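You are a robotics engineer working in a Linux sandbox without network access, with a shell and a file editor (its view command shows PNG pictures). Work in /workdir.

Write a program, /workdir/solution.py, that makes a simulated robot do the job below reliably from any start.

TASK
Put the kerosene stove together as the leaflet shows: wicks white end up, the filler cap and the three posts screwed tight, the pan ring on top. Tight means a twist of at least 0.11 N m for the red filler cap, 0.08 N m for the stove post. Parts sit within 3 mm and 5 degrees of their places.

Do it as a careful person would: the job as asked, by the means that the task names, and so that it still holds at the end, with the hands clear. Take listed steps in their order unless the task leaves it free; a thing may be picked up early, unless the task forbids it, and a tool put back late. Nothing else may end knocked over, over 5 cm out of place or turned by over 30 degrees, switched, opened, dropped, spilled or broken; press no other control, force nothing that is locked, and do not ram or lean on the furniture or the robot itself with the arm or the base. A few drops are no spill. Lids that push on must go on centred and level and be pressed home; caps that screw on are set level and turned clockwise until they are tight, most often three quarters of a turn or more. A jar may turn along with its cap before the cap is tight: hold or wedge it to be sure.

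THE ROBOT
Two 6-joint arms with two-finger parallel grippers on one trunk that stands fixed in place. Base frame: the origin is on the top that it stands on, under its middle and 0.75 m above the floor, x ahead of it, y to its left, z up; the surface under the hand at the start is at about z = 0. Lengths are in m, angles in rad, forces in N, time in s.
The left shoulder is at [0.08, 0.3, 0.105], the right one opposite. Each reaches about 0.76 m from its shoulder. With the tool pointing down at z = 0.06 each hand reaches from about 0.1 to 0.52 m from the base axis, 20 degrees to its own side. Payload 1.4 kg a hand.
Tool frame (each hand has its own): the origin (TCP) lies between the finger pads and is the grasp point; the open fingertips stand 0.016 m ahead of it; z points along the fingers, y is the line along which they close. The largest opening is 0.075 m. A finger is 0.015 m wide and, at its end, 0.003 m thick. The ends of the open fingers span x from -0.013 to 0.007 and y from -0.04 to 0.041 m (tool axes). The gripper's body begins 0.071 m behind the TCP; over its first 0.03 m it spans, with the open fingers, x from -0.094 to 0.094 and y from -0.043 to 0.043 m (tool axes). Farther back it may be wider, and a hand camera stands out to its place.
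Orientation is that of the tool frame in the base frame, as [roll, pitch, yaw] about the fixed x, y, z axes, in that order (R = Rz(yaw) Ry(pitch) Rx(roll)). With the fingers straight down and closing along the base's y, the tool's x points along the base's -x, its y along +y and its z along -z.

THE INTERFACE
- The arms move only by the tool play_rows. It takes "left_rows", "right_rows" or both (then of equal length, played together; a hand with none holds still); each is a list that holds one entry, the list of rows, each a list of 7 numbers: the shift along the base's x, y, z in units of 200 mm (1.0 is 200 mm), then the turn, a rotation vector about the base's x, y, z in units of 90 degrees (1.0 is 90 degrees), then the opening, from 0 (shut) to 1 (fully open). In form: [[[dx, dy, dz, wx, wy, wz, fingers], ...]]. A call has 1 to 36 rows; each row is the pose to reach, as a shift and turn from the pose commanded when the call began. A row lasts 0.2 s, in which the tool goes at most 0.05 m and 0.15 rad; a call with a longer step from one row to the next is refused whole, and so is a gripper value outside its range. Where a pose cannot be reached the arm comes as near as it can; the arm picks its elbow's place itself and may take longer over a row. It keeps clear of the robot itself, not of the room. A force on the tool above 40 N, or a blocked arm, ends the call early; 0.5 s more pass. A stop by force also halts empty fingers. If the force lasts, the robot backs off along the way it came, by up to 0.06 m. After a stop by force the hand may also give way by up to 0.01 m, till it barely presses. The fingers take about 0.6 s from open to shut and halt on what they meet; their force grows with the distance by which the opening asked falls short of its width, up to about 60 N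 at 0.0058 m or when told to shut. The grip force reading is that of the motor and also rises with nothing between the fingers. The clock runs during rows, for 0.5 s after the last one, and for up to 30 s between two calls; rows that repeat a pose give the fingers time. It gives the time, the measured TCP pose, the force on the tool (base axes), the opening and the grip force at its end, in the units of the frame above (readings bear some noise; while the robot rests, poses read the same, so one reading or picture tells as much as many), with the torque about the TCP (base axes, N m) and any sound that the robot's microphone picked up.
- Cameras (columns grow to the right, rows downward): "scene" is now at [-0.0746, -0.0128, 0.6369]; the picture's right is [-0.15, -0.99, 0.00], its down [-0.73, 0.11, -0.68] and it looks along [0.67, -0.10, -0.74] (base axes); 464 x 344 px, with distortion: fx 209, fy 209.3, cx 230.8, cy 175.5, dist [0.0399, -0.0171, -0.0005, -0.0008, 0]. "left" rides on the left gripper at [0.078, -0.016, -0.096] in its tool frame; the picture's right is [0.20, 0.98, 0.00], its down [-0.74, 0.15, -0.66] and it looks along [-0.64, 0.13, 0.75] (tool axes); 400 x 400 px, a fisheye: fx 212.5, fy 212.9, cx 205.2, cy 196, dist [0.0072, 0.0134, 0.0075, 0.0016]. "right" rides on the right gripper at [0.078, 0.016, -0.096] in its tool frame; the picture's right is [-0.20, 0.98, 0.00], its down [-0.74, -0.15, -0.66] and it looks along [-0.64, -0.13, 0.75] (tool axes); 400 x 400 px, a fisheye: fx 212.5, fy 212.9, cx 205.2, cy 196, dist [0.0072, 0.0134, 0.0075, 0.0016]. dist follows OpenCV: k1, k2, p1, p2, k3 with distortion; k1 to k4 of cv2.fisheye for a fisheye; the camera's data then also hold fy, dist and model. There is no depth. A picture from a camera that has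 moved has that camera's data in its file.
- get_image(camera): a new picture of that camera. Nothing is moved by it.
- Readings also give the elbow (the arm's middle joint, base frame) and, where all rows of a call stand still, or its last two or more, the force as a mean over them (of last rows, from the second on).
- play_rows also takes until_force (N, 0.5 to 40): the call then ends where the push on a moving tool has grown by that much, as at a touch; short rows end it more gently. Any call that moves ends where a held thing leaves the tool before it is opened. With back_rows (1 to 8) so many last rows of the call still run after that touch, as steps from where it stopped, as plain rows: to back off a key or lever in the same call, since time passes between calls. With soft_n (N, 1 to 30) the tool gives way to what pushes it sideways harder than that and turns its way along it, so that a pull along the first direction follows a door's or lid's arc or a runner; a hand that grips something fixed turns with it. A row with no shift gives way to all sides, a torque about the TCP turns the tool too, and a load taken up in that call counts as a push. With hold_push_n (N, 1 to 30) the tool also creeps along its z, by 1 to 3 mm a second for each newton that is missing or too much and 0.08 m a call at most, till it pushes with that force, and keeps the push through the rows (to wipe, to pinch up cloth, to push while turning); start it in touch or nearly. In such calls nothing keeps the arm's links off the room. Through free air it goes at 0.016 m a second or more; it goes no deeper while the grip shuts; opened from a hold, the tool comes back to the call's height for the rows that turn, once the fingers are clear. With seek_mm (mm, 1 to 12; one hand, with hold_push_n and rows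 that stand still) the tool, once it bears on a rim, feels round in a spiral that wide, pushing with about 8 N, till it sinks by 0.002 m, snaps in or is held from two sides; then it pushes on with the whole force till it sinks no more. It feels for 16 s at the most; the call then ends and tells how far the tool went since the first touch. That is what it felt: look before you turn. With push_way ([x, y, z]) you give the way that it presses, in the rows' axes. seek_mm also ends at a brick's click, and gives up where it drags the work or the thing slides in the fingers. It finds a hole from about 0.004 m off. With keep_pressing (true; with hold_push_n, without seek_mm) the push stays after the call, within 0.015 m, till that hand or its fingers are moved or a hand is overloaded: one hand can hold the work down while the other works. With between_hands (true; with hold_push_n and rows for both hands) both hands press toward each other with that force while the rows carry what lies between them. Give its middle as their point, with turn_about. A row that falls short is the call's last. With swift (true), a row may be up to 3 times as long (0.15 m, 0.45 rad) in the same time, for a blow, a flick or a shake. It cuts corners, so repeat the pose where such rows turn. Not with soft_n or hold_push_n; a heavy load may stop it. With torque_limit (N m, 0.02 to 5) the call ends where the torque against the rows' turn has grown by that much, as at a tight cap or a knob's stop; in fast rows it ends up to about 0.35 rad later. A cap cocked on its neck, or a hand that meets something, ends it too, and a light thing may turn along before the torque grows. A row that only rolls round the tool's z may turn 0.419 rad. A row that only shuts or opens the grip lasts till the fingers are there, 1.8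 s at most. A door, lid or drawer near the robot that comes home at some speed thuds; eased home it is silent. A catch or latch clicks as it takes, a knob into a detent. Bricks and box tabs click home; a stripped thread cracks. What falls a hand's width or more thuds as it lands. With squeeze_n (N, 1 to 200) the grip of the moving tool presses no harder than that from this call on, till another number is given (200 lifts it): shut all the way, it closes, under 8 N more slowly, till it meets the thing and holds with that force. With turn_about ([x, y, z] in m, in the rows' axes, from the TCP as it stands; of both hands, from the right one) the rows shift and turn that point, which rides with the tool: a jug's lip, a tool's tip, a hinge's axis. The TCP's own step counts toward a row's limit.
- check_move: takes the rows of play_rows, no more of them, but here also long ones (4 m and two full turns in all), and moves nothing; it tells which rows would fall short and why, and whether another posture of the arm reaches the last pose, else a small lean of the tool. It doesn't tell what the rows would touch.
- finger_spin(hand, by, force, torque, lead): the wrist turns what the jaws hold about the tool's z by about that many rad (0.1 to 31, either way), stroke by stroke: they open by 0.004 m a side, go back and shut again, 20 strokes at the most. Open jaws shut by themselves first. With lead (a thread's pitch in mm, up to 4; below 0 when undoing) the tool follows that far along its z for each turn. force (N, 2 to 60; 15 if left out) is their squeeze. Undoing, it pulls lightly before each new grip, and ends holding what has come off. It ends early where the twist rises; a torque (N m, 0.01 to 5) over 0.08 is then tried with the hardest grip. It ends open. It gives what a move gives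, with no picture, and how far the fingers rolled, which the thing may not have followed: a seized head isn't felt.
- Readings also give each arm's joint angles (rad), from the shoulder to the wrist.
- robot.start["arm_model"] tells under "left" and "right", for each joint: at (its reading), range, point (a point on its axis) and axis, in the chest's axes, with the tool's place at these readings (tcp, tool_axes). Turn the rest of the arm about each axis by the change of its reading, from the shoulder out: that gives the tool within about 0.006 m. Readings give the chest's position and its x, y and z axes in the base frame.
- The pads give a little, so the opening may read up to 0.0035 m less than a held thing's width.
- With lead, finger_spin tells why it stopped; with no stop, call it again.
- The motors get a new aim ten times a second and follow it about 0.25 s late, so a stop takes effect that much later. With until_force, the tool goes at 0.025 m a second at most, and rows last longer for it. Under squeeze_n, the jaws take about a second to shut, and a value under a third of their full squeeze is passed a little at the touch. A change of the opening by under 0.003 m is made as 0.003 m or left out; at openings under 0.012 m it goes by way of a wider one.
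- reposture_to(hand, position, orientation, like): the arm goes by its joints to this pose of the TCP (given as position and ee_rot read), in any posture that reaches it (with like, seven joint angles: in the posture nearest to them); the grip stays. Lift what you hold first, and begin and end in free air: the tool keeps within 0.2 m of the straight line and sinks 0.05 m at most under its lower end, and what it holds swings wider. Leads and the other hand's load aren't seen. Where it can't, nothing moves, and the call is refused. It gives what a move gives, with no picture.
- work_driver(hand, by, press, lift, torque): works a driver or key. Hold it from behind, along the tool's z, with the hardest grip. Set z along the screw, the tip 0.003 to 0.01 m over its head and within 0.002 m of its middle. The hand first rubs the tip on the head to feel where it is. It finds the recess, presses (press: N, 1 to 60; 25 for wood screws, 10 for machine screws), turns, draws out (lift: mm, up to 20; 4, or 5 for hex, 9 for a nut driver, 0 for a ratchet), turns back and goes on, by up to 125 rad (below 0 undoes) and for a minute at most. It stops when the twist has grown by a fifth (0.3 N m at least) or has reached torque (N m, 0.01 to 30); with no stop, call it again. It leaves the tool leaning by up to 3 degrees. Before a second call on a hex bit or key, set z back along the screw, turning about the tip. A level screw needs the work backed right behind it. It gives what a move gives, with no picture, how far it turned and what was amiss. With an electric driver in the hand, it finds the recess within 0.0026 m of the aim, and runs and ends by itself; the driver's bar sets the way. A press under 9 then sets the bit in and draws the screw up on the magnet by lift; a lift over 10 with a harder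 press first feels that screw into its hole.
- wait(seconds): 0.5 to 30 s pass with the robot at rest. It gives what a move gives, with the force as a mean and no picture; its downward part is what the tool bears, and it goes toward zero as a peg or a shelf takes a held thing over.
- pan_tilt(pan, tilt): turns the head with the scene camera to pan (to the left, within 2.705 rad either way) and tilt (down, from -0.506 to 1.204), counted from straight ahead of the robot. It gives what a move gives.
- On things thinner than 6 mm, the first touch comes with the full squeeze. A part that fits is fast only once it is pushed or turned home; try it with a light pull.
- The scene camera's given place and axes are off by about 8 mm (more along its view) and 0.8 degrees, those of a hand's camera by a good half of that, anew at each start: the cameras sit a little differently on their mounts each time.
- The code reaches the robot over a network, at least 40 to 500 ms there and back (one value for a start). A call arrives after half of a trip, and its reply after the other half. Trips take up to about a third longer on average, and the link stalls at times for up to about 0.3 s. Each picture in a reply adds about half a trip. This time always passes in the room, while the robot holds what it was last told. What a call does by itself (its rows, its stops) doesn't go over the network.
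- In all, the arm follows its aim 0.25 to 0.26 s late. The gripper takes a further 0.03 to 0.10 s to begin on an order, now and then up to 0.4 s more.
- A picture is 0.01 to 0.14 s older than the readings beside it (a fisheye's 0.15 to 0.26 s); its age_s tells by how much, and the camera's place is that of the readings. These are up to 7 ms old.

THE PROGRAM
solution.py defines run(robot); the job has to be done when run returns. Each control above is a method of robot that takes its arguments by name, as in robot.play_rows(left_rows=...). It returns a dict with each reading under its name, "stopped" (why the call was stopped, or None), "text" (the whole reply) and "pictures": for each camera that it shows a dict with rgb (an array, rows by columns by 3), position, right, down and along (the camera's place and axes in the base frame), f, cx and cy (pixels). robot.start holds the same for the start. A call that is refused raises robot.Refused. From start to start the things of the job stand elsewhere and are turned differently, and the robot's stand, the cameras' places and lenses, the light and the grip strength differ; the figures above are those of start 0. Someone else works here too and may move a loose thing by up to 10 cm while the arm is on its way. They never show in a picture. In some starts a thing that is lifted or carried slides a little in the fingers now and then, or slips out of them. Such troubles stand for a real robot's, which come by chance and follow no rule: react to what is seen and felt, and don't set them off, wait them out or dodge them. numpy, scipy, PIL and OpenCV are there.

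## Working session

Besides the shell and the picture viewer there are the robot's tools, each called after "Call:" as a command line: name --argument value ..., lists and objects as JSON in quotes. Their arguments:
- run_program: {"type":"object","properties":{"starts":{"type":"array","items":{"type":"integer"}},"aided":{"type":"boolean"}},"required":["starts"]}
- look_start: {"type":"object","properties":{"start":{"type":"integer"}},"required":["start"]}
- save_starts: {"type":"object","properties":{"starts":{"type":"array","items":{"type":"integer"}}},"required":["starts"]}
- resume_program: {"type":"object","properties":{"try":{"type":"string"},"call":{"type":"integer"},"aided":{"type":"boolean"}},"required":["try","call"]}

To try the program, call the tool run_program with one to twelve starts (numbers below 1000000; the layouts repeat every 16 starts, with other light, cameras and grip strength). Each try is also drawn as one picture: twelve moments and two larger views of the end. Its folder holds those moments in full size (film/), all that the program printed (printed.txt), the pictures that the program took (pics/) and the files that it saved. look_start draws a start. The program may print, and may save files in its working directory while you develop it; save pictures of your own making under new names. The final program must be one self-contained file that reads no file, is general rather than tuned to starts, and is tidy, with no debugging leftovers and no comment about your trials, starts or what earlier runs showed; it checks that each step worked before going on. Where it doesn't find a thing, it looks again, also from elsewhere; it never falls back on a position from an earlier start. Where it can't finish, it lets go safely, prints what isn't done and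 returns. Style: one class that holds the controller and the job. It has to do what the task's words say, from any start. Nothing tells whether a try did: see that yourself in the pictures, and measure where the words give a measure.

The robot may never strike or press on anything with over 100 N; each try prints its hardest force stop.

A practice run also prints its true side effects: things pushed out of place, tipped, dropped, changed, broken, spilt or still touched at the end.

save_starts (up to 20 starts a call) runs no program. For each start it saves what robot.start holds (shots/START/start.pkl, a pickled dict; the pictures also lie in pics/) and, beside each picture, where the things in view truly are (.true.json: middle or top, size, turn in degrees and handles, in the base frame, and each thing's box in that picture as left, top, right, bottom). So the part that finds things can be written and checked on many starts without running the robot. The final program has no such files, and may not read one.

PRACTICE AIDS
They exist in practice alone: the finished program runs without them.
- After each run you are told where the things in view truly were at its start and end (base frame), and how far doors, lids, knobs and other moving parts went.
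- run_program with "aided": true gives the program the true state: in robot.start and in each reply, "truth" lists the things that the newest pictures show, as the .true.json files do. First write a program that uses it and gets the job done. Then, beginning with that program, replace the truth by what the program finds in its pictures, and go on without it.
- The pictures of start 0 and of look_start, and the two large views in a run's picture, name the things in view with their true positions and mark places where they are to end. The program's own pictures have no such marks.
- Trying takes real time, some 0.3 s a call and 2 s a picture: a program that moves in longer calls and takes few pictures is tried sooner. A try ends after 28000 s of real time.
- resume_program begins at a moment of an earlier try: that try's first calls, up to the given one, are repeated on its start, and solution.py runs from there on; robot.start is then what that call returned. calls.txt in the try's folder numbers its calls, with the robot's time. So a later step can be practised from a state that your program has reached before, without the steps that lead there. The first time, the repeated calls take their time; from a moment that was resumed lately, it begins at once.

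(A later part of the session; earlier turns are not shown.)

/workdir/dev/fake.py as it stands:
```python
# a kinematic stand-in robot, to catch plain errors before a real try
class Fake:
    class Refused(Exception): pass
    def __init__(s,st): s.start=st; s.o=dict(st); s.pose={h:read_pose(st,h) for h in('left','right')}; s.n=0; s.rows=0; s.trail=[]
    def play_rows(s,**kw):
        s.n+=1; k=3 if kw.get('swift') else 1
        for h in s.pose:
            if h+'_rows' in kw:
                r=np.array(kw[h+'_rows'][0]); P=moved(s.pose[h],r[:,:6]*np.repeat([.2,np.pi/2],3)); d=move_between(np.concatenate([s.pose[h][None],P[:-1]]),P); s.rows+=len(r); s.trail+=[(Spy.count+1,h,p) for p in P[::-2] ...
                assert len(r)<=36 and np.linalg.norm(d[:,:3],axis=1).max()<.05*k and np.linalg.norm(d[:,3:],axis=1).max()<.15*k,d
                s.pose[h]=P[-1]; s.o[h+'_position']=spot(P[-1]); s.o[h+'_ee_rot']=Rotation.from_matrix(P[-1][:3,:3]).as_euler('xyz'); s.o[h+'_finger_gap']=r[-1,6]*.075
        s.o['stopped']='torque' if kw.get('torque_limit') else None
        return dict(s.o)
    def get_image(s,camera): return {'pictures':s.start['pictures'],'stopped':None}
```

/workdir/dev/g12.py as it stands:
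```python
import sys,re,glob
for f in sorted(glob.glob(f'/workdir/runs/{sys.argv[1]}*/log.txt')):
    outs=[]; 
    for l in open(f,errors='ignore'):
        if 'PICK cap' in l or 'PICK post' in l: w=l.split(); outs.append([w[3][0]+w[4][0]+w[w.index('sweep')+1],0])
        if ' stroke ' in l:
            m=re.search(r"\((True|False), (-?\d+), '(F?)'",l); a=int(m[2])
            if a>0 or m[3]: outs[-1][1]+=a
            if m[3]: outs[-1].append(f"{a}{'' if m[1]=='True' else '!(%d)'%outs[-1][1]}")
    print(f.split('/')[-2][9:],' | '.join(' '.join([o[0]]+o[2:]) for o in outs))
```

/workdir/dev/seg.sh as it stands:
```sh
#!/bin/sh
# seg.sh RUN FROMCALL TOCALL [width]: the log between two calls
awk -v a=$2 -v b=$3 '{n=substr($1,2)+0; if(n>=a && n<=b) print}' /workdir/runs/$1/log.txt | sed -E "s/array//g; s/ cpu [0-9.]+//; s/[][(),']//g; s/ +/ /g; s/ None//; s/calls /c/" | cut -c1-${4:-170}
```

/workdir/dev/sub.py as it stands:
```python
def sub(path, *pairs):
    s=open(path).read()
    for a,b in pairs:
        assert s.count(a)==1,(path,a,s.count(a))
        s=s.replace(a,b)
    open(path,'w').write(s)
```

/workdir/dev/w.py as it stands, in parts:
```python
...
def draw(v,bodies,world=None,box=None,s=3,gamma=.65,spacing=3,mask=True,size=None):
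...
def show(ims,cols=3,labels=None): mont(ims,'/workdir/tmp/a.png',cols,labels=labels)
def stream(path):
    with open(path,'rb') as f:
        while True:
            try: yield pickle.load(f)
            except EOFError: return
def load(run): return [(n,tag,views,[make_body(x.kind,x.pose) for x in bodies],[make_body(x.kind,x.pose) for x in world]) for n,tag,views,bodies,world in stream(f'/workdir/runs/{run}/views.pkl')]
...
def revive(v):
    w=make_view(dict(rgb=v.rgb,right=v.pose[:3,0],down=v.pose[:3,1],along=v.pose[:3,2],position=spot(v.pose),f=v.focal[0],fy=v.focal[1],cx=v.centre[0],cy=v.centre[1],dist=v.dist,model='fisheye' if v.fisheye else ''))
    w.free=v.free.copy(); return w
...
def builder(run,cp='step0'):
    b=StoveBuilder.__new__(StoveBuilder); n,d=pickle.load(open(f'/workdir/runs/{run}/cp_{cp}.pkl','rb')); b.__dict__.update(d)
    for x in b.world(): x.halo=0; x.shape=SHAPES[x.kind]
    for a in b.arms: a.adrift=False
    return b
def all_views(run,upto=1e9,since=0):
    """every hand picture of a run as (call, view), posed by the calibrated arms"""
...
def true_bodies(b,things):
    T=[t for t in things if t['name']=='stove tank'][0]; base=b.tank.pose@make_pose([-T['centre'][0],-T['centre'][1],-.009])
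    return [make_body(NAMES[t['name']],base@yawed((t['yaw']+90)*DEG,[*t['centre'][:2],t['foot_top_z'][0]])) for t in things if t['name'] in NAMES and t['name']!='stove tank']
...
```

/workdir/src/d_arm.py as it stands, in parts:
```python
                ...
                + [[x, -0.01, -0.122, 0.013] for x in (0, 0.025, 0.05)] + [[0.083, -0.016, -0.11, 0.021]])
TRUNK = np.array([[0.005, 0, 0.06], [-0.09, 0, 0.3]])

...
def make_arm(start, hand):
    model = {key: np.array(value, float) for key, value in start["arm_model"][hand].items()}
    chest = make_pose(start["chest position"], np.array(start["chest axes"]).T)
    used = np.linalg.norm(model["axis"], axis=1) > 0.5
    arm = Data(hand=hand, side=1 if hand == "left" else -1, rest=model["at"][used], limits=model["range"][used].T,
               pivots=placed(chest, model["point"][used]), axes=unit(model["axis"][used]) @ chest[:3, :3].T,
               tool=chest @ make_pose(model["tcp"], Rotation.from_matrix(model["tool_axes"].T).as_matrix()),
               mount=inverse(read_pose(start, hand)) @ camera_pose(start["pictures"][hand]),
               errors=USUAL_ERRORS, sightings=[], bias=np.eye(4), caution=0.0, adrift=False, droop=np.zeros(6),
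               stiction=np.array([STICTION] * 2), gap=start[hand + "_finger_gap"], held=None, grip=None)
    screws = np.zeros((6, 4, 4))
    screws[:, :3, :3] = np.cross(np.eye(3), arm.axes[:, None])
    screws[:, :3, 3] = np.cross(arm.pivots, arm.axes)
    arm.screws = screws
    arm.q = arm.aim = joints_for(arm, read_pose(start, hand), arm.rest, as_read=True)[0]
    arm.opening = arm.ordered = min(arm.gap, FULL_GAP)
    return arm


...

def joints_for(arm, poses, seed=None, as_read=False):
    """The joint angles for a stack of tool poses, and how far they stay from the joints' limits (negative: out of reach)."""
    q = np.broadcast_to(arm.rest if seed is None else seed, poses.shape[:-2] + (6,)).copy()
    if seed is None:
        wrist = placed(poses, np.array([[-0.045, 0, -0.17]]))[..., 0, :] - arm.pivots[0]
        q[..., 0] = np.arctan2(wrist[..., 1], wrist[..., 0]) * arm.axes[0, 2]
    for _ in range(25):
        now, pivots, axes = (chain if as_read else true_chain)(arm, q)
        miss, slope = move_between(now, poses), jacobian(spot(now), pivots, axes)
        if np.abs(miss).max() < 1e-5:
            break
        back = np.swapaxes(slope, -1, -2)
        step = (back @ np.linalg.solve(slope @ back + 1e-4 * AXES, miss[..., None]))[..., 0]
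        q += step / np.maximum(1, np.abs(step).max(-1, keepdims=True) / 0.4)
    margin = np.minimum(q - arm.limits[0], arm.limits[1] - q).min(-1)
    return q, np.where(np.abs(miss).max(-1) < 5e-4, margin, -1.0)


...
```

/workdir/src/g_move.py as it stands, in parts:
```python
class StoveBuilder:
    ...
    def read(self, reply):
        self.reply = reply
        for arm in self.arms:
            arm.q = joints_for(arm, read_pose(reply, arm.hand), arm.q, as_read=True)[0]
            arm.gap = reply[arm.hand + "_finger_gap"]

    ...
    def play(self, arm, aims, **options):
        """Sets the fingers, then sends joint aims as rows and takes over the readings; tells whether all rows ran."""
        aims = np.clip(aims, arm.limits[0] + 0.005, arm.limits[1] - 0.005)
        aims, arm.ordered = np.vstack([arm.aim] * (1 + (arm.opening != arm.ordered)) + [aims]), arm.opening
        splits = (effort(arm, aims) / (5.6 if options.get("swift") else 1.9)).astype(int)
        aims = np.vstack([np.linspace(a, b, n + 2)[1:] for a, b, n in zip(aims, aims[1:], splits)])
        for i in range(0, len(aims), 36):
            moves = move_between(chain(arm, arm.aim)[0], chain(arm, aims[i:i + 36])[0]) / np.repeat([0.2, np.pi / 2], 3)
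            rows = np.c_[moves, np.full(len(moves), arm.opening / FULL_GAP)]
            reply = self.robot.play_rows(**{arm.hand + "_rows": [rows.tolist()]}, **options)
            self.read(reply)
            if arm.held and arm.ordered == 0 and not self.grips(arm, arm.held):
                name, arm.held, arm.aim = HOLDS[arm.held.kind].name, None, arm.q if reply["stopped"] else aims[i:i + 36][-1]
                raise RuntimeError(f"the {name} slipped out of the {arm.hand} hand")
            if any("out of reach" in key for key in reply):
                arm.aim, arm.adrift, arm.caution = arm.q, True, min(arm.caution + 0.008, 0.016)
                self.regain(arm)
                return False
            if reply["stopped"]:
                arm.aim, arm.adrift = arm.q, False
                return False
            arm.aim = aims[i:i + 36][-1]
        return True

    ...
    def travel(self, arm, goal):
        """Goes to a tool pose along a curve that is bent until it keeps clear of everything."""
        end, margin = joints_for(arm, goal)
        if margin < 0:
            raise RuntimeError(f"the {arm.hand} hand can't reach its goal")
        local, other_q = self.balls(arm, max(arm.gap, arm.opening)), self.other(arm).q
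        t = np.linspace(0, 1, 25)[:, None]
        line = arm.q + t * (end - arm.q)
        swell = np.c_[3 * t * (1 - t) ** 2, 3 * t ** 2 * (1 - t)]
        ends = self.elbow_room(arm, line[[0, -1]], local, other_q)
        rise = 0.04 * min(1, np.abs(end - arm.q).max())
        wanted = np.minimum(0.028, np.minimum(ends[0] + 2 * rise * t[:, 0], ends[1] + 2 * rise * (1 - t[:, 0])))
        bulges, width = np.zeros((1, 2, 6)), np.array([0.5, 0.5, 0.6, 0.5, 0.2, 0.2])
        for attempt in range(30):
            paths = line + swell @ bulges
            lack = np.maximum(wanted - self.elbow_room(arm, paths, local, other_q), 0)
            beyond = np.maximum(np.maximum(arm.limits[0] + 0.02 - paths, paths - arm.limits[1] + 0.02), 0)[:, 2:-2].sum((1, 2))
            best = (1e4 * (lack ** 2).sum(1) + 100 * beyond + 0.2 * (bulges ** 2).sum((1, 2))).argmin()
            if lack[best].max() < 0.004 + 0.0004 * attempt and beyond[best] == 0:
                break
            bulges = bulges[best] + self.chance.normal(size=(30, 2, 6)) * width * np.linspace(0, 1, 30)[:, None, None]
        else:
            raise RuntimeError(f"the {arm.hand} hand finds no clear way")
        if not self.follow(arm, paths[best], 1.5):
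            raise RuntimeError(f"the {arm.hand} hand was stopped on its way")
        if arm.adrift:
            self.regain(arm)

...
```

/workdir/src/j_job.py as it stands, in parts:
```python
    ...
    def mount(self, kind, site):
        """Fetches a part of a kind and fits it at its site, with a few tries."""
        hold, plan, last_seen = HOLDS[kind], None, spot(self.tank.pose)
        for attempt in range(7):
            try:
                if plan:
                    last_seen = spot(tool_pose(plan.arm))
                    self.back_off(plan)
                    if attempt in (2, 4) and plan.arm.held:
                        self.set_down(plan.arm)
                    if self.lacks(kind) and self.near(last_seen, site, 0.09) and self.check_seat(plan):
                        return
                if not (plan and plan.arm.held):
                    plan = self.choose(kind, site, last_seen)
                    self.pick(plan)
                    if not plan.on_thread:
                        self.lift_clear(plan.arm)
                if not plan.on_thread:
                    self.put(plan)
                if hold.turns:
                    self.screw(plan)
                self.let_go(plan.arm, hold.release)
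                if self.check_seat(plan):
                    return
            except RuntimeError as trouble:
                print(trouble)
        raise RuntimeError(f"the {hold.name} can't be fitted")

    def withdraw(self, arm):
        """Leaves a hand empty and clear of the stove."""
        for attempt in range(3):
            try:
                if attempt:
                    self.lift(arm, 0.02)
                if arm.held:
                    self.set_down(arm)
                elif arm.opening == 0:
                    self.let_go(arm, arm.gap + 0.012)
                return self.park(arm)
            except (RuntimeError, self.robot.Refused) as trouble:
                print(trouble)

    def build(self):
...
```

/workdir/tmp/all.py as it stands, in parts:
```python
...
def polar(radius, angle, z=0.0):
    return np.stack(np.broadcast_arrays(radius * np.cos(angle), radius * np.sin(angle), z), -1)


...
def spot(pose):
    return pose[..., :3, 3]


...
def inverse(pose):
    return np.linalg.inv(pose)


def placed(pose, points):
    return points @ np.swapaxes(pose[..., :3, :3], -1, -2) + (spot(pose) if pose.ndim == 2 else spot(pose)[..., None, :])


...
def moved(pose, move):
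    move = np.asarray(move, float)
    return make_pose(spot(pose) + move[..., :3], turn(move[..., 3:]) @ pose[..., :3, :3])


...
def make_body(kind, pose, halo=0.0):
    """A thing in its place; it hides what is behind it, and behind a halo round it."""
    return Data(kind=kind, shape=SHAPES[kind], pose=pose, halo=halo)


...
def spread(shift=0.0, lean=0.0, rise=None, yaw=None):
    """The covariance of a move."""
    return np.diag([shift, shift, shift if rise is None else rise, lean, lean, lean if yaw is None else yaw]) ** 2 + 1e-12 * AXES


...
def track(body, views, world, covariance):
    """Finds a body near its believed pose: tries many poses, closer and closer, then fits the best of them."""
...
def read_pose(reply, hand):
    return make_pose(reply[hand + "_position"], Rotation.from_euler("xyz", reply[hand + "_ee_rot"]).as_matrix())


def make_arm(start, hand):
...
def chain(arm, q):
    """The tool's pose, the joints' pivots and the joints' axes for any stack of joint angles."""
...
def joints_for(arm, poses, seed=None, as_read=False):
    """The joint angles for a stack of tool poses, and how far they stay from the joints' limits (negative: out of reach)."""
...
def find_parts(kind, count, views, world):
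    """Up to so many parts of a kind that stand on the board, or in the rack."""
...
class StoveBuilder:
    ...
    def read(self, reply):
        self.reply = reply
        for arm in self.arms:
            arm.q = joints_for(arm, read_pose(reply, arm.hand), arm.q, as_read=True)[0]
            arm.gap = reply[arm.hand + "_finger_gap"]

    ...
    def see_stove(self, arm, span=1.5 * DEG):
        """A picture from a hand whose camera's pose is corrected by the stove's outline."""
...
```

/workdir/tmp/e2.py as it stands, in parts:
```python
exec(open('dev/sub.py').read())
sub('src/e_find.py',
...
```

```bash
cd /workdir && cat > dev/g20.py <<'EOF'
# wick survey on saved first views (asking for 7: the last must not be found), and certainty at picks
exec(open('/workdir/dev/w.py').read())
for run in sorted(glob.glob(f'/workdir/runs/{sys.argv[1]}*')):
    run=os.path.basename(run); n0=pickle.load(open(f'/workdir/runs/{run}/cp_step0.pkl','rb'))[0]; b,st,V=all_views(run,n0); V=[v for n,v in V]
    T=[x for x in true_bodies(b,st['truth']) if x.kind=='wick'] if 'truth' in st else []; W=[x for x in b.world() if x.kind not in('wick','rack')]
    C=[]; c0=certainty
    def certainty(*a): C.append(c0(*a)); return C[-1]
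    t=time.time(); F=find_parts('wick',7,V,W); certainty=c0
    T=T or [x for x in b.world() if x.kind=='wick']
    out=[min(np.linalg.norm(spot(f.pose)[:2]-spot(x.pose)[:2]) for x in T)*1000 for f in F]
    P=[]
    for n,tag,views,bodies,world in stream(f'/workdir/runs/{run}/views.pkl'):
        if tag=='pick' and bodies[0].kind=='wick':
            views=[revive(v) for v in views]; world=[make_body(x.kind,x.pose) for x in world]; x=make_body('wick',moved(bodies[0].pose,[.002,-.002,0,0,0,0]))
            world=[w for w in world if not(w.kind=='wick' and np.linalg.norm(spot(w.pose)-spot(x.pose))<.01)]
            track(x,views,world,spread(0.0018,0.001,rise=0.0005,yaw=0)); P.append('%.2f/%.1f'%(certainty(x,views,world),np.linalg.norm(spot(x.pose)-spot(bodies[0].pose))*1000))
    print(run[4:],len(F),np.round(out,1),np.round(C,2),'%.0fs'%(time.time()-t),' '.join(P[:6]))
EOF
time python3 dev/g20.py 013 2>&1 | cut -c1-400 | tail -20
```

```text
start16 6 [0.3 0.5 1.2 0.9 1.1 0.8] [ 0.74  0.63  0.66  0.56  0.54  0.4   0.06  0.19 -0.01  0.06] 3s 1.33/0.5 1.32/0.6 1.33/0.6 1.40/0.8 -0.02/1.8 1.33/0.2
start17 6 [0.3 0.2 0.2 0.3 0.4 0.3] [ 0.97  0.83  0.8   0.75  0.74  0.74  0.1   0.16  0.05 -0.  ] 3s 1.32/0.9 1.35/0.7 1.36/0.9 1.34/0.7 1.25/0.6 1.27/0.7
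start18 6 [0.3 0.2 0.2 0.2 0.7 0. ] [1.05 0.96 0.86 0.82 0.73 0.8  0.19 0.24 0.1  0.06] 3s 1.32/0.6 1.37/0.7 1.38/0.7 1.37/0.5 0.09/5.8 1.24/0.5
start19 6 [0.3 0.5 0.1 0.6 0.6 0.3] [1.   0.94 0.86 0.87 0.77 0.77 0.08 0.06 0.08 0.05] 3s 1.34/0.3 1.34/1.2 1.38/0.9 1.35/0.5 1.27/0.6 1.35/0.7
start20 6 [0.3 0.3 0.2 0.3 0.5 0.5] [0.96 0.92 1.02 0.9  0.78 0.69 0.12 0.12 0.05 0.01] 3s 1.35/0.6 1.34/0.7 1.37/0.7 1.33/0.2 0.00/0.5 1.26/0.4
start21 6 [0.4 0.2 0.6 0.3 0.3 0.2] [ 1.04  0.97  0.94  0.84  0.88  0.9  -0.14  0.01  0.07  0.02] 3s 1.37/0.8 1.38/0.6 1.39/0.8 1.38/0.1 1.21/0.2 1.30/0.5
start22 6 [0.3 0.4 0.4 0.4 0.8 0.2] [1.05 0.87 0.88 0.79 0.83 0.88 0.   0.06 0.05 0.06] 4s 1.38/0.8 1.40/0.9 1.39/0.8 1.39/0.3 0.04/14.5 -0.00/0.7
start24 6 [0.4 0.4 0.6 0.6 0.2 0.2] [0.97 0.89 0.88 0.89 0.75 0.59 0.04 0.1  0.07 0.14] 4s 1.36/1.2 1.37/0.9 1.36/0.9 1.37/0.3 1.29/0.5 1.27/0.8
start27 6 [ 0.7  0.5  0.9  0.6  0.1 41.4] [0.89 1.14 0.8  0.6  0.79 0.63 0.15 0.07 0.08 0.04] 3s 1.35/0.6 1.34/0.8 1.31/0.2 1.25/0.2 1.20/0.1 1.33/0.1
start28 6 [0.3 0.7 0.7 0.7 0.6 0.6] [ 0.81  0.7   0.66  0.65  0.7   0.79 -0.01  0.03  0.02  0.  ] 3s 1.40/0.7 1.34/0.1 1.34/0.2 1.29/0.1 1.37/0.3 1.36/0.2
start29 6 [0.4 1.  1.  1.1 0.2 0.8] [0.92 0.9  0.81 0.76 0.63 0.69 0.2  0.04 0.04 0.04] 3s 1.36/0.7 1.35/0.6 1.35/0.5 1.35/0.8 1.33/0.6 -0.00/3.0
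start31 7 [  0.5   0.3   0.6   0.3   0.2  42.5 410.3] [1.07 0.9  0.67 0.51 0.54 0.53 0.47] 2s 1.28/0.6 1.32/0.4 1.36/0.2 1.31/0.4 1.25/0.1 1.28/0.3
real	0m45.422s
user	0m46.055s
sys	0m1.040s
```

```bash
cd /workdir && cat > tmp/t.py <<'EOF'
exec(open('/workdir/dev/w.py').read())
run='013_start31'; n0=pickle.load(open(f'/workdir/runs/{run}/cp_step0.pkl','rb'))[0]; b,st,V=all_views(run,n0); V=[v for n,v in V]
W=[x for x in b.world() if x.kind not in('wick','rack')]; F=find_parts('wick',7,V,W); print(spot(F[-1].pose))
ims=[]
for v in V[3::3]:
    ims.append(draw(v,[F[-1]],size=440)); ims.append(cv2.resize(np.dstack([v.brass*255]*3).astype(np.uint8),(440,440)))
show(ims,3)
EOF
python3 tmp/t.py | tail -3
```

```text
[ 0.224  -0.2412  0.036 ]
```

View /workdir/tmp/a.png

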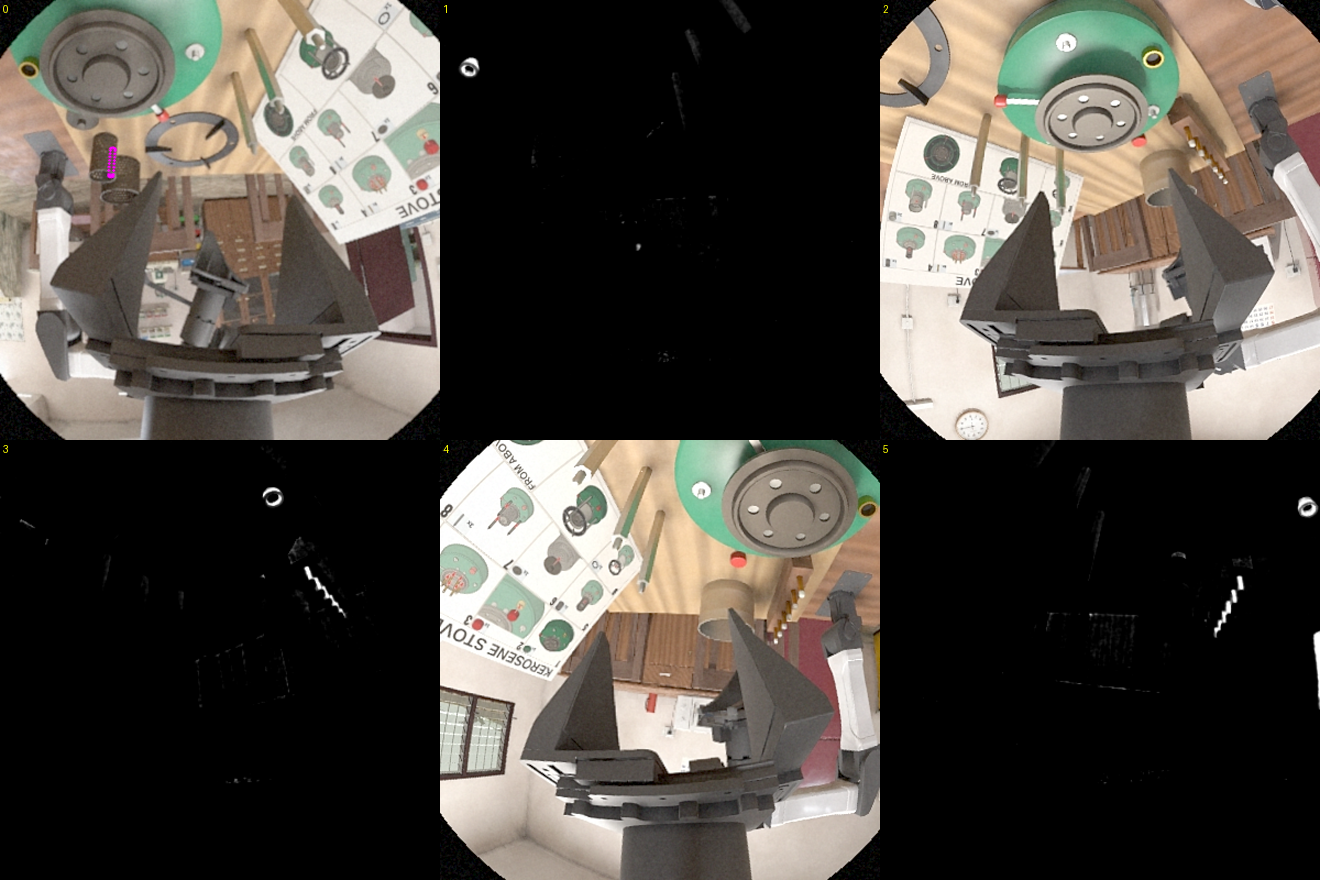

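```bash
cd /workdir && cat > tmp/t.py <<'EOF'
exec(open('/workdir/dev/w.py').read())
for run in sorted(glob.glob('/workdir/runs/013*')):
    run=os.path.basename(run); S=stream(f'/workdir/runs/{run}/log.pkl'); st=next(S); A=[make_arm(st,h) for h in('left','right')]; R=[[],[]]; D=[]
    for n,name,kw,o in S:
        if 'left_position' not in o: continue
        for a,r in zip(A,R):
            q=np.delete(o[a.hand+'_joint angles'],2); p,pv,ax=chain(a,q); w=placed(p,np.array([-0.045,0,-0.17]))-a.pivots[0]
            r.append((w@polar(1,q[0]*a.axes[0,2]),n,*q))
            if n%20==0: D.append(joints_for(a,read_pose(o,a.hand),q,as_read=True)[0]-q)
    R=np.array(R); print(run,[(r[r[:,0].argmin(),:2].round(3),np.percentile(r[:,0],5).round(3), np.abs(r[:,6]).max()) for r in R],np.abs(D).max(0), np.std(D,0))
print(A[0].pivots,A[0].axes,A[0].limits,inverse(A[0].tool)[:3]@np.c_[A[0].pivots,np.ones(6)].T)
EOF
python3 tmp/t.py | tail -34 | cut -c1-260; ls dev | tr '\n' ' '; grep -n "PRINT\|!!" runs/013_start31/log.txt | tail -22 | cut -c1-330
```

```text
013_start16 [(array([   0.145, 1375.   ]), 0.226, 1.93), (array([  0.161, 108.   ]), 0.241, 2.087)] [0.0026 0.0041 0.0062 0.0042 0.0021 0.0049] [0.0008 0.001  0.0014 0.0014 0.001  0.0014]
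013_start17 [(array([  0.155, 232.   ]), 0.165, 2.407), (array([  0.13, 316.  ]), 0.147, 2.471)] [0.0025 0.0023 0.0035 0.0032 0.0026 0.0024] [0.0009 0.0009 0.0011 0.0011 0.001  0.0011]
013_start18 [(array([   0.15, 1402.  ]), 0.226, 2.112), (array([  0.186, 101.   ]), 0.244, 2.52)] [0.0021 0.003  0.0041 0.0041 0.0027 0.0046] [0.0009 0.0011 0.0015 0.0015 0.0009 0.0013]
013_start19 [(array([  0.137, 495.   ]), 0.165, 2.26), (array([  0.148, 319.   ]), 0.16, 2.447)] [0.0028 0.0041 0.0044 0.0042 0.0027 0.0042] [0.0011 0.0015 0.0017 0.0014 0.0012 0.0015]
013_start20 [(array([  0.151, 442.   ]), 0.179, 1.937), (array([  0.139, 447.   ]), 0.139, 2.519)] [0.0033 0.0041 0.0065 0.0044 0.0021 0.0049] [0.0012 0.0013 0.0018 0.0016 0.0009 0.0015]
013_start21 [(array([  0.143, 211.   ]), 0.153, 2.597), (array([  0.127, 296.   ]), 0.177, 2.51)] [0.0026 0.0023 0.0031 0.003  0.0033 0.0027] [0.001  0.001  0.0012 0.0011 0.0012 0.0011]
013_start22 [(array([  0.151, 915.   ]), 0.19, 2.128), (array([  0.174, 904.   ]), 0.19, 2.361)] [0.0019 0.0032 0.004  0.003  0.0028 0.0038] [0.0008 0.0009 0.0011 0.0011 0.0011 0.0012]
013_start24 [(array([  0.145, 202.   ]), 0.167, 1.969), (array([  0.158, 339.   ]), 0.164, 2.494)] [0.0019 0.0016 0.0027 0.0018 0.0021 0.0019] [0.001  0.0006 0.0013 0.0009 0.0008 0.0009]
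013_start27 [(array([  0.104, 139.   ]), 0.134, 2.272), (array([  0.11, 254.  ]), 0.135, 2.517)] [0.0024 0.0025 0.0046 0.0042 0.0027 0.0035] [0.0008 0.0011 0.0016 0.0013 0.0012 0.0012]
013_start28 [(array([  0.128, 656.   ]), 0.139, 2.089), (array([  0.139, 337.   ]), 0.2, 2.377)] [0.0036 0.0024 0.0038 0.0029 0.0045 0.0036] [0.0012 0.001  0.0013 0.0013 0.0012 0.0015]
013_start29 [(array([  0.165, 150.   ]), 0.225, 2.077), (array([ 0.17, 32.  ]), 0.208, 2.192)] [0.0021 0.0029 0.0033 0.003  0.003  0.0025] [0.0007 0.0009 0.0012 0.0011 0.0011 0.0009]
013_start31 [(array([ -0.004, 370.   ]), 0.107, 2.203), (array([  0.11, 220.  ]), 0.119, 2.515)] [0.0018 0.0041 0.0051 0.0052 0.0023 0.005 ] [0.0008 0.0013 0.0015 0.0016 0.0013 0.0014]
[[0.0599 0.3001 0.0643]
 [0.0799 0.2999 0.1052]
 [0.1926 0.2989 0.344 ]
 [0.4445 0.2967 0.3559]
 [0.4841 0.2964 0.2819]
 [0.4447 0.2962 0.2466]] [[ 0.      0.     -1.    ]
 [ 0.0087  1.      0.    ]
 [ 0.0087  1.      0.    ]
 [ 0.0087  1.      0.    ]
 [ 1.     -0.0087  0.0012]
 [-0.001   0.0147  0.9999]] [[-2.5831 -1.5359  0.0349 -1.5359  0.0349 -2.0595]
 [ 3.0194  2.0595  3.0543  1.5359  3.1067  2.0595]] [[ 0.3409  0.3209  0.208  -0.0439 -0.0835 -0.044 ]
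 [ 0.009   0.0081  0.0029 -0.0011 -0.0006 -0.    ]
 [ 0.0509  0.01   -0.2287 -0.2403 -0.1662 -0.131 ]]
base.py cam.py e1.py e2.py e3.py e4.py e5.py edge.py ex2.py fake.py full.py g1.py g10.py g11.py g12.py g13.py g14.py g15.py g16.py g17.py g18.py g19.py g2.py g20.py g3.py g4.py g5.py g6.py g7.py g8.py g9.py harness.py kin.py lg.sh lib.py mont.py seg.sh sub.py t_fake.py t_plan.py v.py w.py x1.py x2.py x3.py x4.py zoom.py 55:[68]   !! play_rows {'stopped': 'stopped in row 4 (left hand): the torque grew by the amount asked; the commanded pose is now the measured one', 'stopped in row 4 (left hand)': 'the torque grew by the amount asked; the commanded pose is now the measured one'}
58:[70]   !! play_rows {'stopped': 'stopped in row 4 (left hand): the torque grew by the amount asked; the commanded pose is now the measured one', 'stopped in row 4 (left hand)': 'the torque grew by the amount asked; the commanded pose is now the measured one'}
292:[341]   !! play_rows {'stopped': 'stopped in row 18 (left hand): the torque grew by the amount asked; the commanded pose is now the measured one', 'stopped in row 18 (left hand)': 'the torque grew by the amount asked; the commanded pose is now the measured one'}
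295:[343]   !! play_rows {'stopped': 'stopped in row 6 (left hand): the torque grew by the amount asked; the commanded pose is now the measured one', 'stopped in row 6 (left hand)': 'the torque grew by the amount asked; the commanded pose is now the measured one'}
320:[370]   !! play_rows {'left hand out of reach, approached as far as the arm can': "row 10 (row 10: the arm can't take that pose from this posture; short by 0.03 m and 0.07 rad)"}
321:[371] PRINT the left hand was stopped on its way
326:[376] PRINT Stopped: row 1 steps farther than a row can; nothing moved. Not fitted: post, post, heat shield, pan ring
327:[376] PRINT row 1 steps farther than a row can; nothing moved
328:[376] PRINT row 1 steps farther than a row can; nothing moved
329:[376] PRINT row 1 steps farther than a row can; nothing moved
335:[381] PRINT calls 381 pics 141 real 2019 cpu 73 MB 322
```

```bash
cd /workdir && cat > tmp/e3.py <<'EOF'
exec(open('dev/sub.py').read())
sub('src/d_arm.py',
('''TRUNK = np.array''','''WRIST = np.array([[-0.045, 0, -0.17]])
TRUNK = np.array'''),
('''    arm = Data(hand=hand, side=1 if hand == "left" else -1, rest=''','''    arm = Data(hand=hand, side=1 if hand == "left" else -1, used=used, rest='''),
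('''def joints_for(arm, poses, seed=None, as_read=False):
    """The joint angles for a stack of tool poses, and how far they stay from the joints' limits (negative: out of reach)."""
''','''def leeway(arm, q):
    """How far joint angles stay from their limits, and from bringing the wrist over the base, where the arm flips."""
    wrist = placed(chain(arm, q)[0], WRIST)[..., 0, :] - arm.pivots[0]
    ahead = (wrist * polar(1, q[..., 0] * arm.axes[0, 2])).sum(-1)
    return np.minimum(np.minimum(q - arm.limits[0], arm.limits[1] - q).min(-1), 4 * (ahead - 0.07))


def joints_for(arm, poses, seed=None, as_read=False):
    """The joint angles for a stack of tool poses, and their leeway (negative: out of reach)."""
'''),
('''placed(poses, np.array([[-0.045, 0, -0.17]]))''','''placed(poses, WRIST)'''),
('''    margin = np.minimum(q - arm.limits[0], arm.limits[1] - q).min(-1)
    return q, np.where(np.abs(miss).max(-1) < 5e-4, margin, -1.0)''','''    return q, np.where(np.abs(miss).max(-1) < 5e-4, leeway(arm, q), -1.0)'''))
sub('src/g_move.py',
('''            arm.q = joints_for(arm, read_pose(reply, arm.hand), arm.q, as_read=True)[0]
''','''            rough = np.array(reply[arm.hand + "_joint angles"])[arm.used]
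            arm.q = joints_for(arm, read_pose(reply, arm.hand), rough, as_read=True)[0]
'''),
('''            beyond = np.maximum(np.maximum(arm.limits[0] + 0.02 - paths, paths - arm.limits[1] + 0.02), 0)[:, 2:-2].sum((1, 2))
''','''            beyond = np.maximum(0.02 - leeway(arm, paths[:, 2:-2]), 0).sum(1)
'''),
('''np.clip(aims, arm.limits[0] + 0.005, arm.limits[1] - 0.005)''','''np.clip(aims, arm.limits[0] + 0.012, arm.limits[1] - 0.012)'''))
sub('src/j_job.py',('''            except RuntimeError as trouble:
                print(trouble)
        raise''','''            except (RuntimeError, self.robot.Refused) as trouble:
                print(trouble)
        raise'''))
sub('dev/w.py',("    for a in b.arms: a.adrift=False\n","    for a in b.arms: a.adrift=False; a.used=np.arange(7)!=2\n"))
EOF
python3 tmp/e3.py; grep -n "joint" dev/fake.py | head; python3 dev/g12.py 013 | cut -c1-260; python3 dev/g13.py 013 | cut -c1-200; grep -h "at its end" runs/013*/log.txt | cut -c1-260
```

```text
16 cr60 60 60 20!(1187) 2!(1189)
17 cl60 53!(1104) 59 56 59 | pr60 59 2!(1471) 5!(1476) | pl120 70!(1455) 3!(1458) | pr120 64!(1442) 121 120
18 cl60 56!(1104) 5!(1109)
19 cl60 44!(1086) 59 58 59 | pl60 35!(1434) 0!(1434) | pr60 32!(1419) 41!(1460) 59 60 60 | pl60 28!(1436) 0!(1436)
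20 cr60 60 60 60 52!(1282)
21 cl60 59 4!(1110) 14!(1124) | pl60 34!(1433) 3!(1436) | pl120 67!(1457) 31!(1488) | pl120 3!(1384) 4!(1388) | pr120 61!(1442) 121 120
22 cl60 59 59 2!(1167) 4!(1171)
24 cr60 59 60 59 3!(1228) 59
27 cl120 120 72!(1206) 5!(1211) | pl120 64!(1443) 119 120 | pl120 69!(1448) 74!(1522) 72!(1594) | pr120 62!(1440) 120 105!(1665) | pr120 | pr120 1!(1381) 64!(1445) 120 119
28 cl60 33!(1081) 4!(1085) | pl60 33!(1442) 32!(1474) 4!(1478) | pl60 29!(1454) 3!(1457) | pr120 59!(1439) 120 120
29 cl60 31!(1081) 58 56 56
31 cl120 119 1!(1138) 1!(1139) | pl120 63!(1440) 4!(1444) | pr60
013_start16
   54 99 {'tank': (([320.0, -50.0], -90.0), ([320.0, -49.0], -91.0)), 'cap3': ((66, -30.0, 0), (60, -33.0, 0))}
013_start17
   44 90 {'tank': (([320.0, 0.0], -90.0), ([319.0, 2.0], -92.0)), 'cap3': ((66, -20.0, 0), (60, -22.0, 0))}
   397 452 {'post0': ((76, -111.0, 1), (64, -141.0, 0))}
   484 513 {'post2': ((69, -72.0, 0), (64, -73.0, 0))}
   536 568 {'tank': (([321.0, 1.0], -91.0), ([317.0, 0.0], -94.0)), 'cap3': ((60, -22.0, 0), (60, -24.0, 0)), 'post2': ((64, -73.0, 0), (64, -75.0, 0)), 'post4': ((69, -101.0, 0), (64, -103.0, 0)), 'p
013_start18
   49 90 {'tank': (([320.0, 0.0], -90.0), ([319.0, 0.0], -90.0)), 'cap3': ((66, -21.0, 0), (60, -18.0, 0))}
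013_start19
   46 92 {'cap3': ((66, -22.0, 0), (60, -19.0, 0))}
   433 486 {'post0': ((69, -70.0, 0), (64, -70.0, 0))}
   512 572 {'tank': (([320.0, 1.0], -91.0), ([319.0, 1.0], -90.0)), 'post0': ((64, -71.0, 0), (64, -70.0, 0)), 'post2': ((69, -90.0, 0), (64, -88.0, 0))}
   595 648 {'post4': ((69, -81.0, 0), (64, -78.0, 0))}
013_start20
   51 97 {'tank': (([320.0, -50.0], -90.0), ([319.0, -48.0], -91.0)), 'cap3': ((66, -30.0, 0), (61, -16.0, 0))}
013_start21
   48 91 {'cap3': ((66, -21.0, 0), (60, -18.0, 0))}
   399 452 {'post0': ((69, -70.0, 0), (64, -72.0, 0))}
   494 524 {'tank': (([321.0, -1.0], -91.0), ([321.0, 0.0], -91.0)), 'post2': ((69, -81.0, 0), (64, -81.0, 0))}
   531 560 {'tank': (([321.0, 0.0], -91.0), ([321.0, 1.0], -91.0)), 'cap3': ((60, -18.0, 0), (60, -19.0, 0)), 'post2': ((64, -81.0, 0), (64, -82.0, 0))}
   590 622 {'tank': (([323.0, 2.0], -91.0), ([321.0, 1.0], -91.0)), 'cap3': ((60, -18.0, 0), (60, -19.0, 0)), 'post0': ((64, -72.0, 0), (64, -73.0, 0)), 'post2': ((64, -81.0, 0), (64, -82.0, 0)), 'pos
013_start22
   49 94 {'tank': (([320.0, 0.0], -90.0), ([320.0, -1.0], -89.0)), 'cap3': ((66, -20.0, 0), (60, -17.0, 0))}
013_start24
   48 96 {'tank': (([320.0, -50.0], -90.0), ([319.0, -49.0], -91.0)), 'cap3': ((66, -29.0, 0), (60, -30.0, 0))}
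013_start27
   45 71 {'tank': (([270.0, 0.0], -90.0), ([269.0, 0.0], -90.0)), 'cap3': ((66, -50.0, 0), (60, -46.0, 0))}
   330 362 {'tank': (([271.0, 0.0], -90.0), ([271.0, 1.0], -90.0)), 'post0': ((69, -80.0, 0), (64, -81.0, 0))}
   386 418 {'tank': (([271.0, 1.0], -90.0), ([271.0, 2.0], -90.0)), 'post2': ((73, -90.0, 1), (64, -93.0, 0))}
   445 477 {'tank': (([271.0, 4.0], -91.0), ([277.0, 8.0], -90.0)), 'cap3': ((60, -47.0, 0), (60, -46.0, 0)), 'post0': ((64, -81.0, 0), (64, -80.0, 0)), 'post2': ((64, -93.0, 0), (64, -92.0, 0)), 'pos
   483 489 {'tank': (([277.0, 8.0], -90.0), ([278.0, 7.0], -89.0)), 'cap3': ((60, -46.0, 0), (60, -45.0, 0)), 'post2': ((64, -92.0, 0), (64, -91.0, 0))}
   497 532 {'tank': (([278.0, 7.0], -89.0), ([276.0, 6.0], -90.0)), 'cap3': ((60, -45.0, 0), (60, -46.0, 0)), 'post0': ((64, -80.0, 0), (64, -81.0, 0)), 'post2': ((64, -91.0, 0), (64, -93.0, 0)), 'pos
013_start28
   49 90 {'tank': (([320.0, 50.0], -90.0), ([319.0, 50.0], -90.0)), 'cap3': ((66, -21.0, 0), (60, -12.0, 0))}
   420 475 {'post0': ((69, -62.0, 0), (64, -62.0, 0))}
   506 559 {'tank': (([319.0, 51.0], -90.0), ([319.0, 52.0], -90.0)), 'post2': ((70, -71.0, 0), (64, -72.0, 0))}
   583 615 {'tank': (([321.0, 54.0], -90.0), ([321.0, 53.0], -90.0)), 'post4': ((69, -100.0, 0), (64, -100.0, 0))}
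013_start29
   52 99 {'tank': (([320.0, 0.0], -90.0), ([319.0, 2.0], -91.0)), 'cap3': ((66, -21.0, 0), (60, -20.0, 0))}
013_start31
   48 73 {'cap3': ((66, -51.0, 0), (60, -34.0, 0))}
   317 346 {'tank': (([272.0, 0.0], -91.0), ([272.0, 1.0], -90.0)), 'post0': ((69, -80.0, 0), (64, -80.0, 0))}
[69]   !! play_rows {'left hand out of reach, approached as far as the arm can': 'row 8 (row 8: joint 4 at its end (1 is at the shoulder); short by 0.004 m and 0.0 rad)'}
[530]   !! play_rows {'right hand out of reach, approached as far as the arm can': 'row 6 (row 6: joint 4 at its end (1 is at the shoulder); short by 0.005 m and 0.0 rad)'}
[97]   !! play_rows {'left hand out of reach, approached as far as the arm can': 'row 6 (row 6: joint 4 at its end (1 is at the shoulder); short by 0.008 m and 0.0 rad)'}
```

```bash
cd /workdir && grep -il "crack\|sound\|heard" runs/*/log.txt | head; grep -h "!!" runs/01[23]*/log.txt | sed -E 's/^\[[0-9]+\] +//; s/[0-9.]+/N/g' | cut -c1-140 | sort | uniq -c | sort -rn | head; dev/seg.sh 013_start21 690 790 230
```

```text
runs/013_start19/log.txt
runs/013_start20/log.txt
     59 !! play_rows {'stopped': 'stopped in row N (left hand): the torque grew by the amount asked; the commanded pose is now the measured one', 's
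     20 !! play_rows {'stopped': 'stopped in row N (right hand): the torque grew by the amount asked; the commanded pose is now the measured one', '
      7 !! play_rows {'stopped': 'stopped in row N (right hand): the held thing left the tool; the commanded pose is now the measured one', 'stopped
      6 !! play_rows {'left hand out of reach, approached as far as the arm can': 'row N (row N: the arm would meet the other arm; short by N m and 
      4 !! play_rows {'stopped': 'stopped in row N (left hand): the held thing left the tool; the commanded pose is now the measured one', 'stopped 
      4 !! play_rows {'right hand out of reach, approached as far as the arm can': 'row N (row N: the arm would meet the other arm; short by N m and
      3 !! play_rows {'left hand out of reach, approached as far as the arm can': 'row N (row N: joint N at its end (N is at the shoulder); short by
      2 !! play_rows {'heard': 'thud'}
      1 !! play_rows {'right hand out of reach, approached as far as the arm can': 'row N (row N: joint N at its end (N is at the shoulder); short b
      1 !! play_rows {'right hand out of reach, approached as far as the arm can': "row N (row N: the arm would meet the robot's body; short by N m 
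697 settle c10 0.5 -1. 2.3 3. 4.8 0.1
699 find_held c2 reg 83/103 123/138 139 182 156 258 at -2.8 -1.2 225.4 3.9 3.5 0.6 pinch 26.6 49.2 17.5 TRUE -2. -1. 211 tilt 5 
709 settle c10 1. -0.6 3.1 3.2 4.1 0.3
711 glide c1 right True 1.3 -0.6 4.8 1.2 -0.3 0.4
713 PRINT the stove isnt where it was
714 lift c1 right 0.039 z 0.277
715 travel c1 left 4.5 -0.9 1.6 t 1652.9
716 travel c1 right -1.7 -2.9 0.1 t 1657.1
718 find_stove c4 314.3 12.2 9. 0. 0. -1.3 reg UNSURE30/52 UNSURE69/74 204/230 UNSURE40/197
719 travel c1 left -1.3 2.6 9. t 1661.5
721 travel c1 right 0.5 0.1 -1.1 t 1666.0
723 glide c1 right True 1.1 1.1 -5. -0.3 0.6 0. 
725 find_held c2 reg 85/116 UNSURE67/110 110/130 131 177 161 254 at 0.6 -0.7 222.2 -0.1 0.5 -0.1 pinch 26.7 51. 17.2 TRUE 0. 1. 220 tilt 1 
732 settle c7 0. -0.3 3.9 0.3 1.1 -0.1
734 glide c1 right True 0.9 -0.1 1.8 0.3 0.1 -0.1
736 PRINT the stove isnt where it was
737 lift c1 right 0.041 z 0.276
738 travel c1 left 4.8 -1.3 -0.1 t 1691.3
739 travel c1 right 0.5 -1.2 2. t 1695.7
741 find_stove c4 314.1 12.7 9. 0. -0. -1.6 reg UNSURE31/55 UNSURE76/83 209/233 UNSURE49/183
742 travel c1 right 0.7 -2.7 -0.3 t 1699.9
743 glide c1 right True 0.8 -2.2 1.1 -0.9 -0.1 -0.1
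744 set_fingers c1 right gap 0.0238 0.0
745 lift c1 right 0.04 z 0.074
745 === PICK ring right score 1.79 pitch 40 az 60 60 sweep 0 122.7 -275.7 -0. t 1706.8
746 travel c1 right 3.2 0.6 3.4 t 1709.2
748 glide c1 right True 2. 0.6 4. -0.3 -0.9 0. 
749 settle c1 0.2 0.5 0.4 -0.2 0.7 -1.1
750 set_fingers c1 right gap 0.0035 58.0
750 picked cert 0.67 122.7 -279.6 0.1 0. -0. 1. gap 0.0035 TRUE 120. -280. 0 tilt 0 
751 lift c1 right 0.045 z 0.062
752 travel c1 left -0.3 3.5 6.1 t 1722.2
754 travel c1 right -2.1 -0.4 0.1 t 1727.2
756 glide c1 right True 0.4 2.1 -7.9 -0.6 1. 0.1
758 find_held c2 reg 90/115 UNSURE73/113 126/140 129 179 155 251 at 1.1 3.9 218.8 -0.4 0.1 -0.2 pinch 28.3 48.9 14.6 TRUE 2. 4. 216 tilt 1 
762 settle c4 0.2 0.3 1. -0.8 0.5 0.1
764 find_held c2 reg UNSURE76/104 120/137 127 175 122 252 at -1. -1.1 221.7 -0.1 -0. 0.1 pinch 28.3 49.1 14.4 TRUE -2. 0. 220 tilt 1 
765 settle c1 -0.1 -0.1 1.1 -0.7 0.4 -0. 
767 glide c1 right True 0.6 1.1 1.2 0. -0.2 0. 
769 PRINT the stove isnt where it was
770 lift c1 right 0.041 z 0.273
771 travel c1 left 3.7 -0.9 2.8 t 1752.8
772 travel c1 right 1.5 -0.3 1.3 t 1757.2
774 find_stove c4 314. 13. 9. 0. -0. -1.7 reg UNSURE25/49 UNSURE74/88 208/227 UNSURE56/183
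775 travel c1 left -1.4 3.7 4.6 t 1761.6
777 travel c1 right -1.1 0.3 0.3 t 1766.3
779 glide c1 right True 1.3 1.9 -7.8 -0.7 0.8 0.2
781 find_held c2 reg 90/116 UNSURE74/103 137/149 137 175 161 250 at 2.3 0. 219.8 -0.6 1.2 0.2 pinch 27.1 50.6 14.3 TRUE 1. 2. 215 tilt 2 
```

```bash
cd /workdir && cat > dev/g21.py <<'EOF'
# draws the stove's marks on logged pictures: run, checkpoint, calls
exec(open('/workdir/dev/w.py').read())
run,cp=sys.argv[1:3]; want=[int(a) for a in sys.argv[3:]]; b=builder(run,cp); S=stream(f'/workdir/runs/{run}/log.pkl'); st=next(S); ims=[]; lab=[]
for n,name,kw,o in S:
    if n>max(want): break
    if 'left_position' in o and n>min(want)-5: b.read(o)
    if n in want and name=='get_image':
        for p in o['pictures'].values(): p['rgb']=cv2.imdecode(p['rgb'],1)
        b.robot=Data(get_image=lambda camera:o); a=b.arms[kw['camera']=='right']; v=b.see_stove(a)
        v.rgb=v.rgb*(0.6+0.4*v.free[...,None]); ims.append(draw(v,[b.tank]+[x for x in b.fitted if x.kind=='post'],b.world(),size=640)); lab.append(f'{n} {a.hand} {v.matched}/{v.visible}')
show(ims,2,lab)
EOF
python3 dev/g21.py 013_start21 step14 712 713 724 725 | tail
```

```text
(no output)
```

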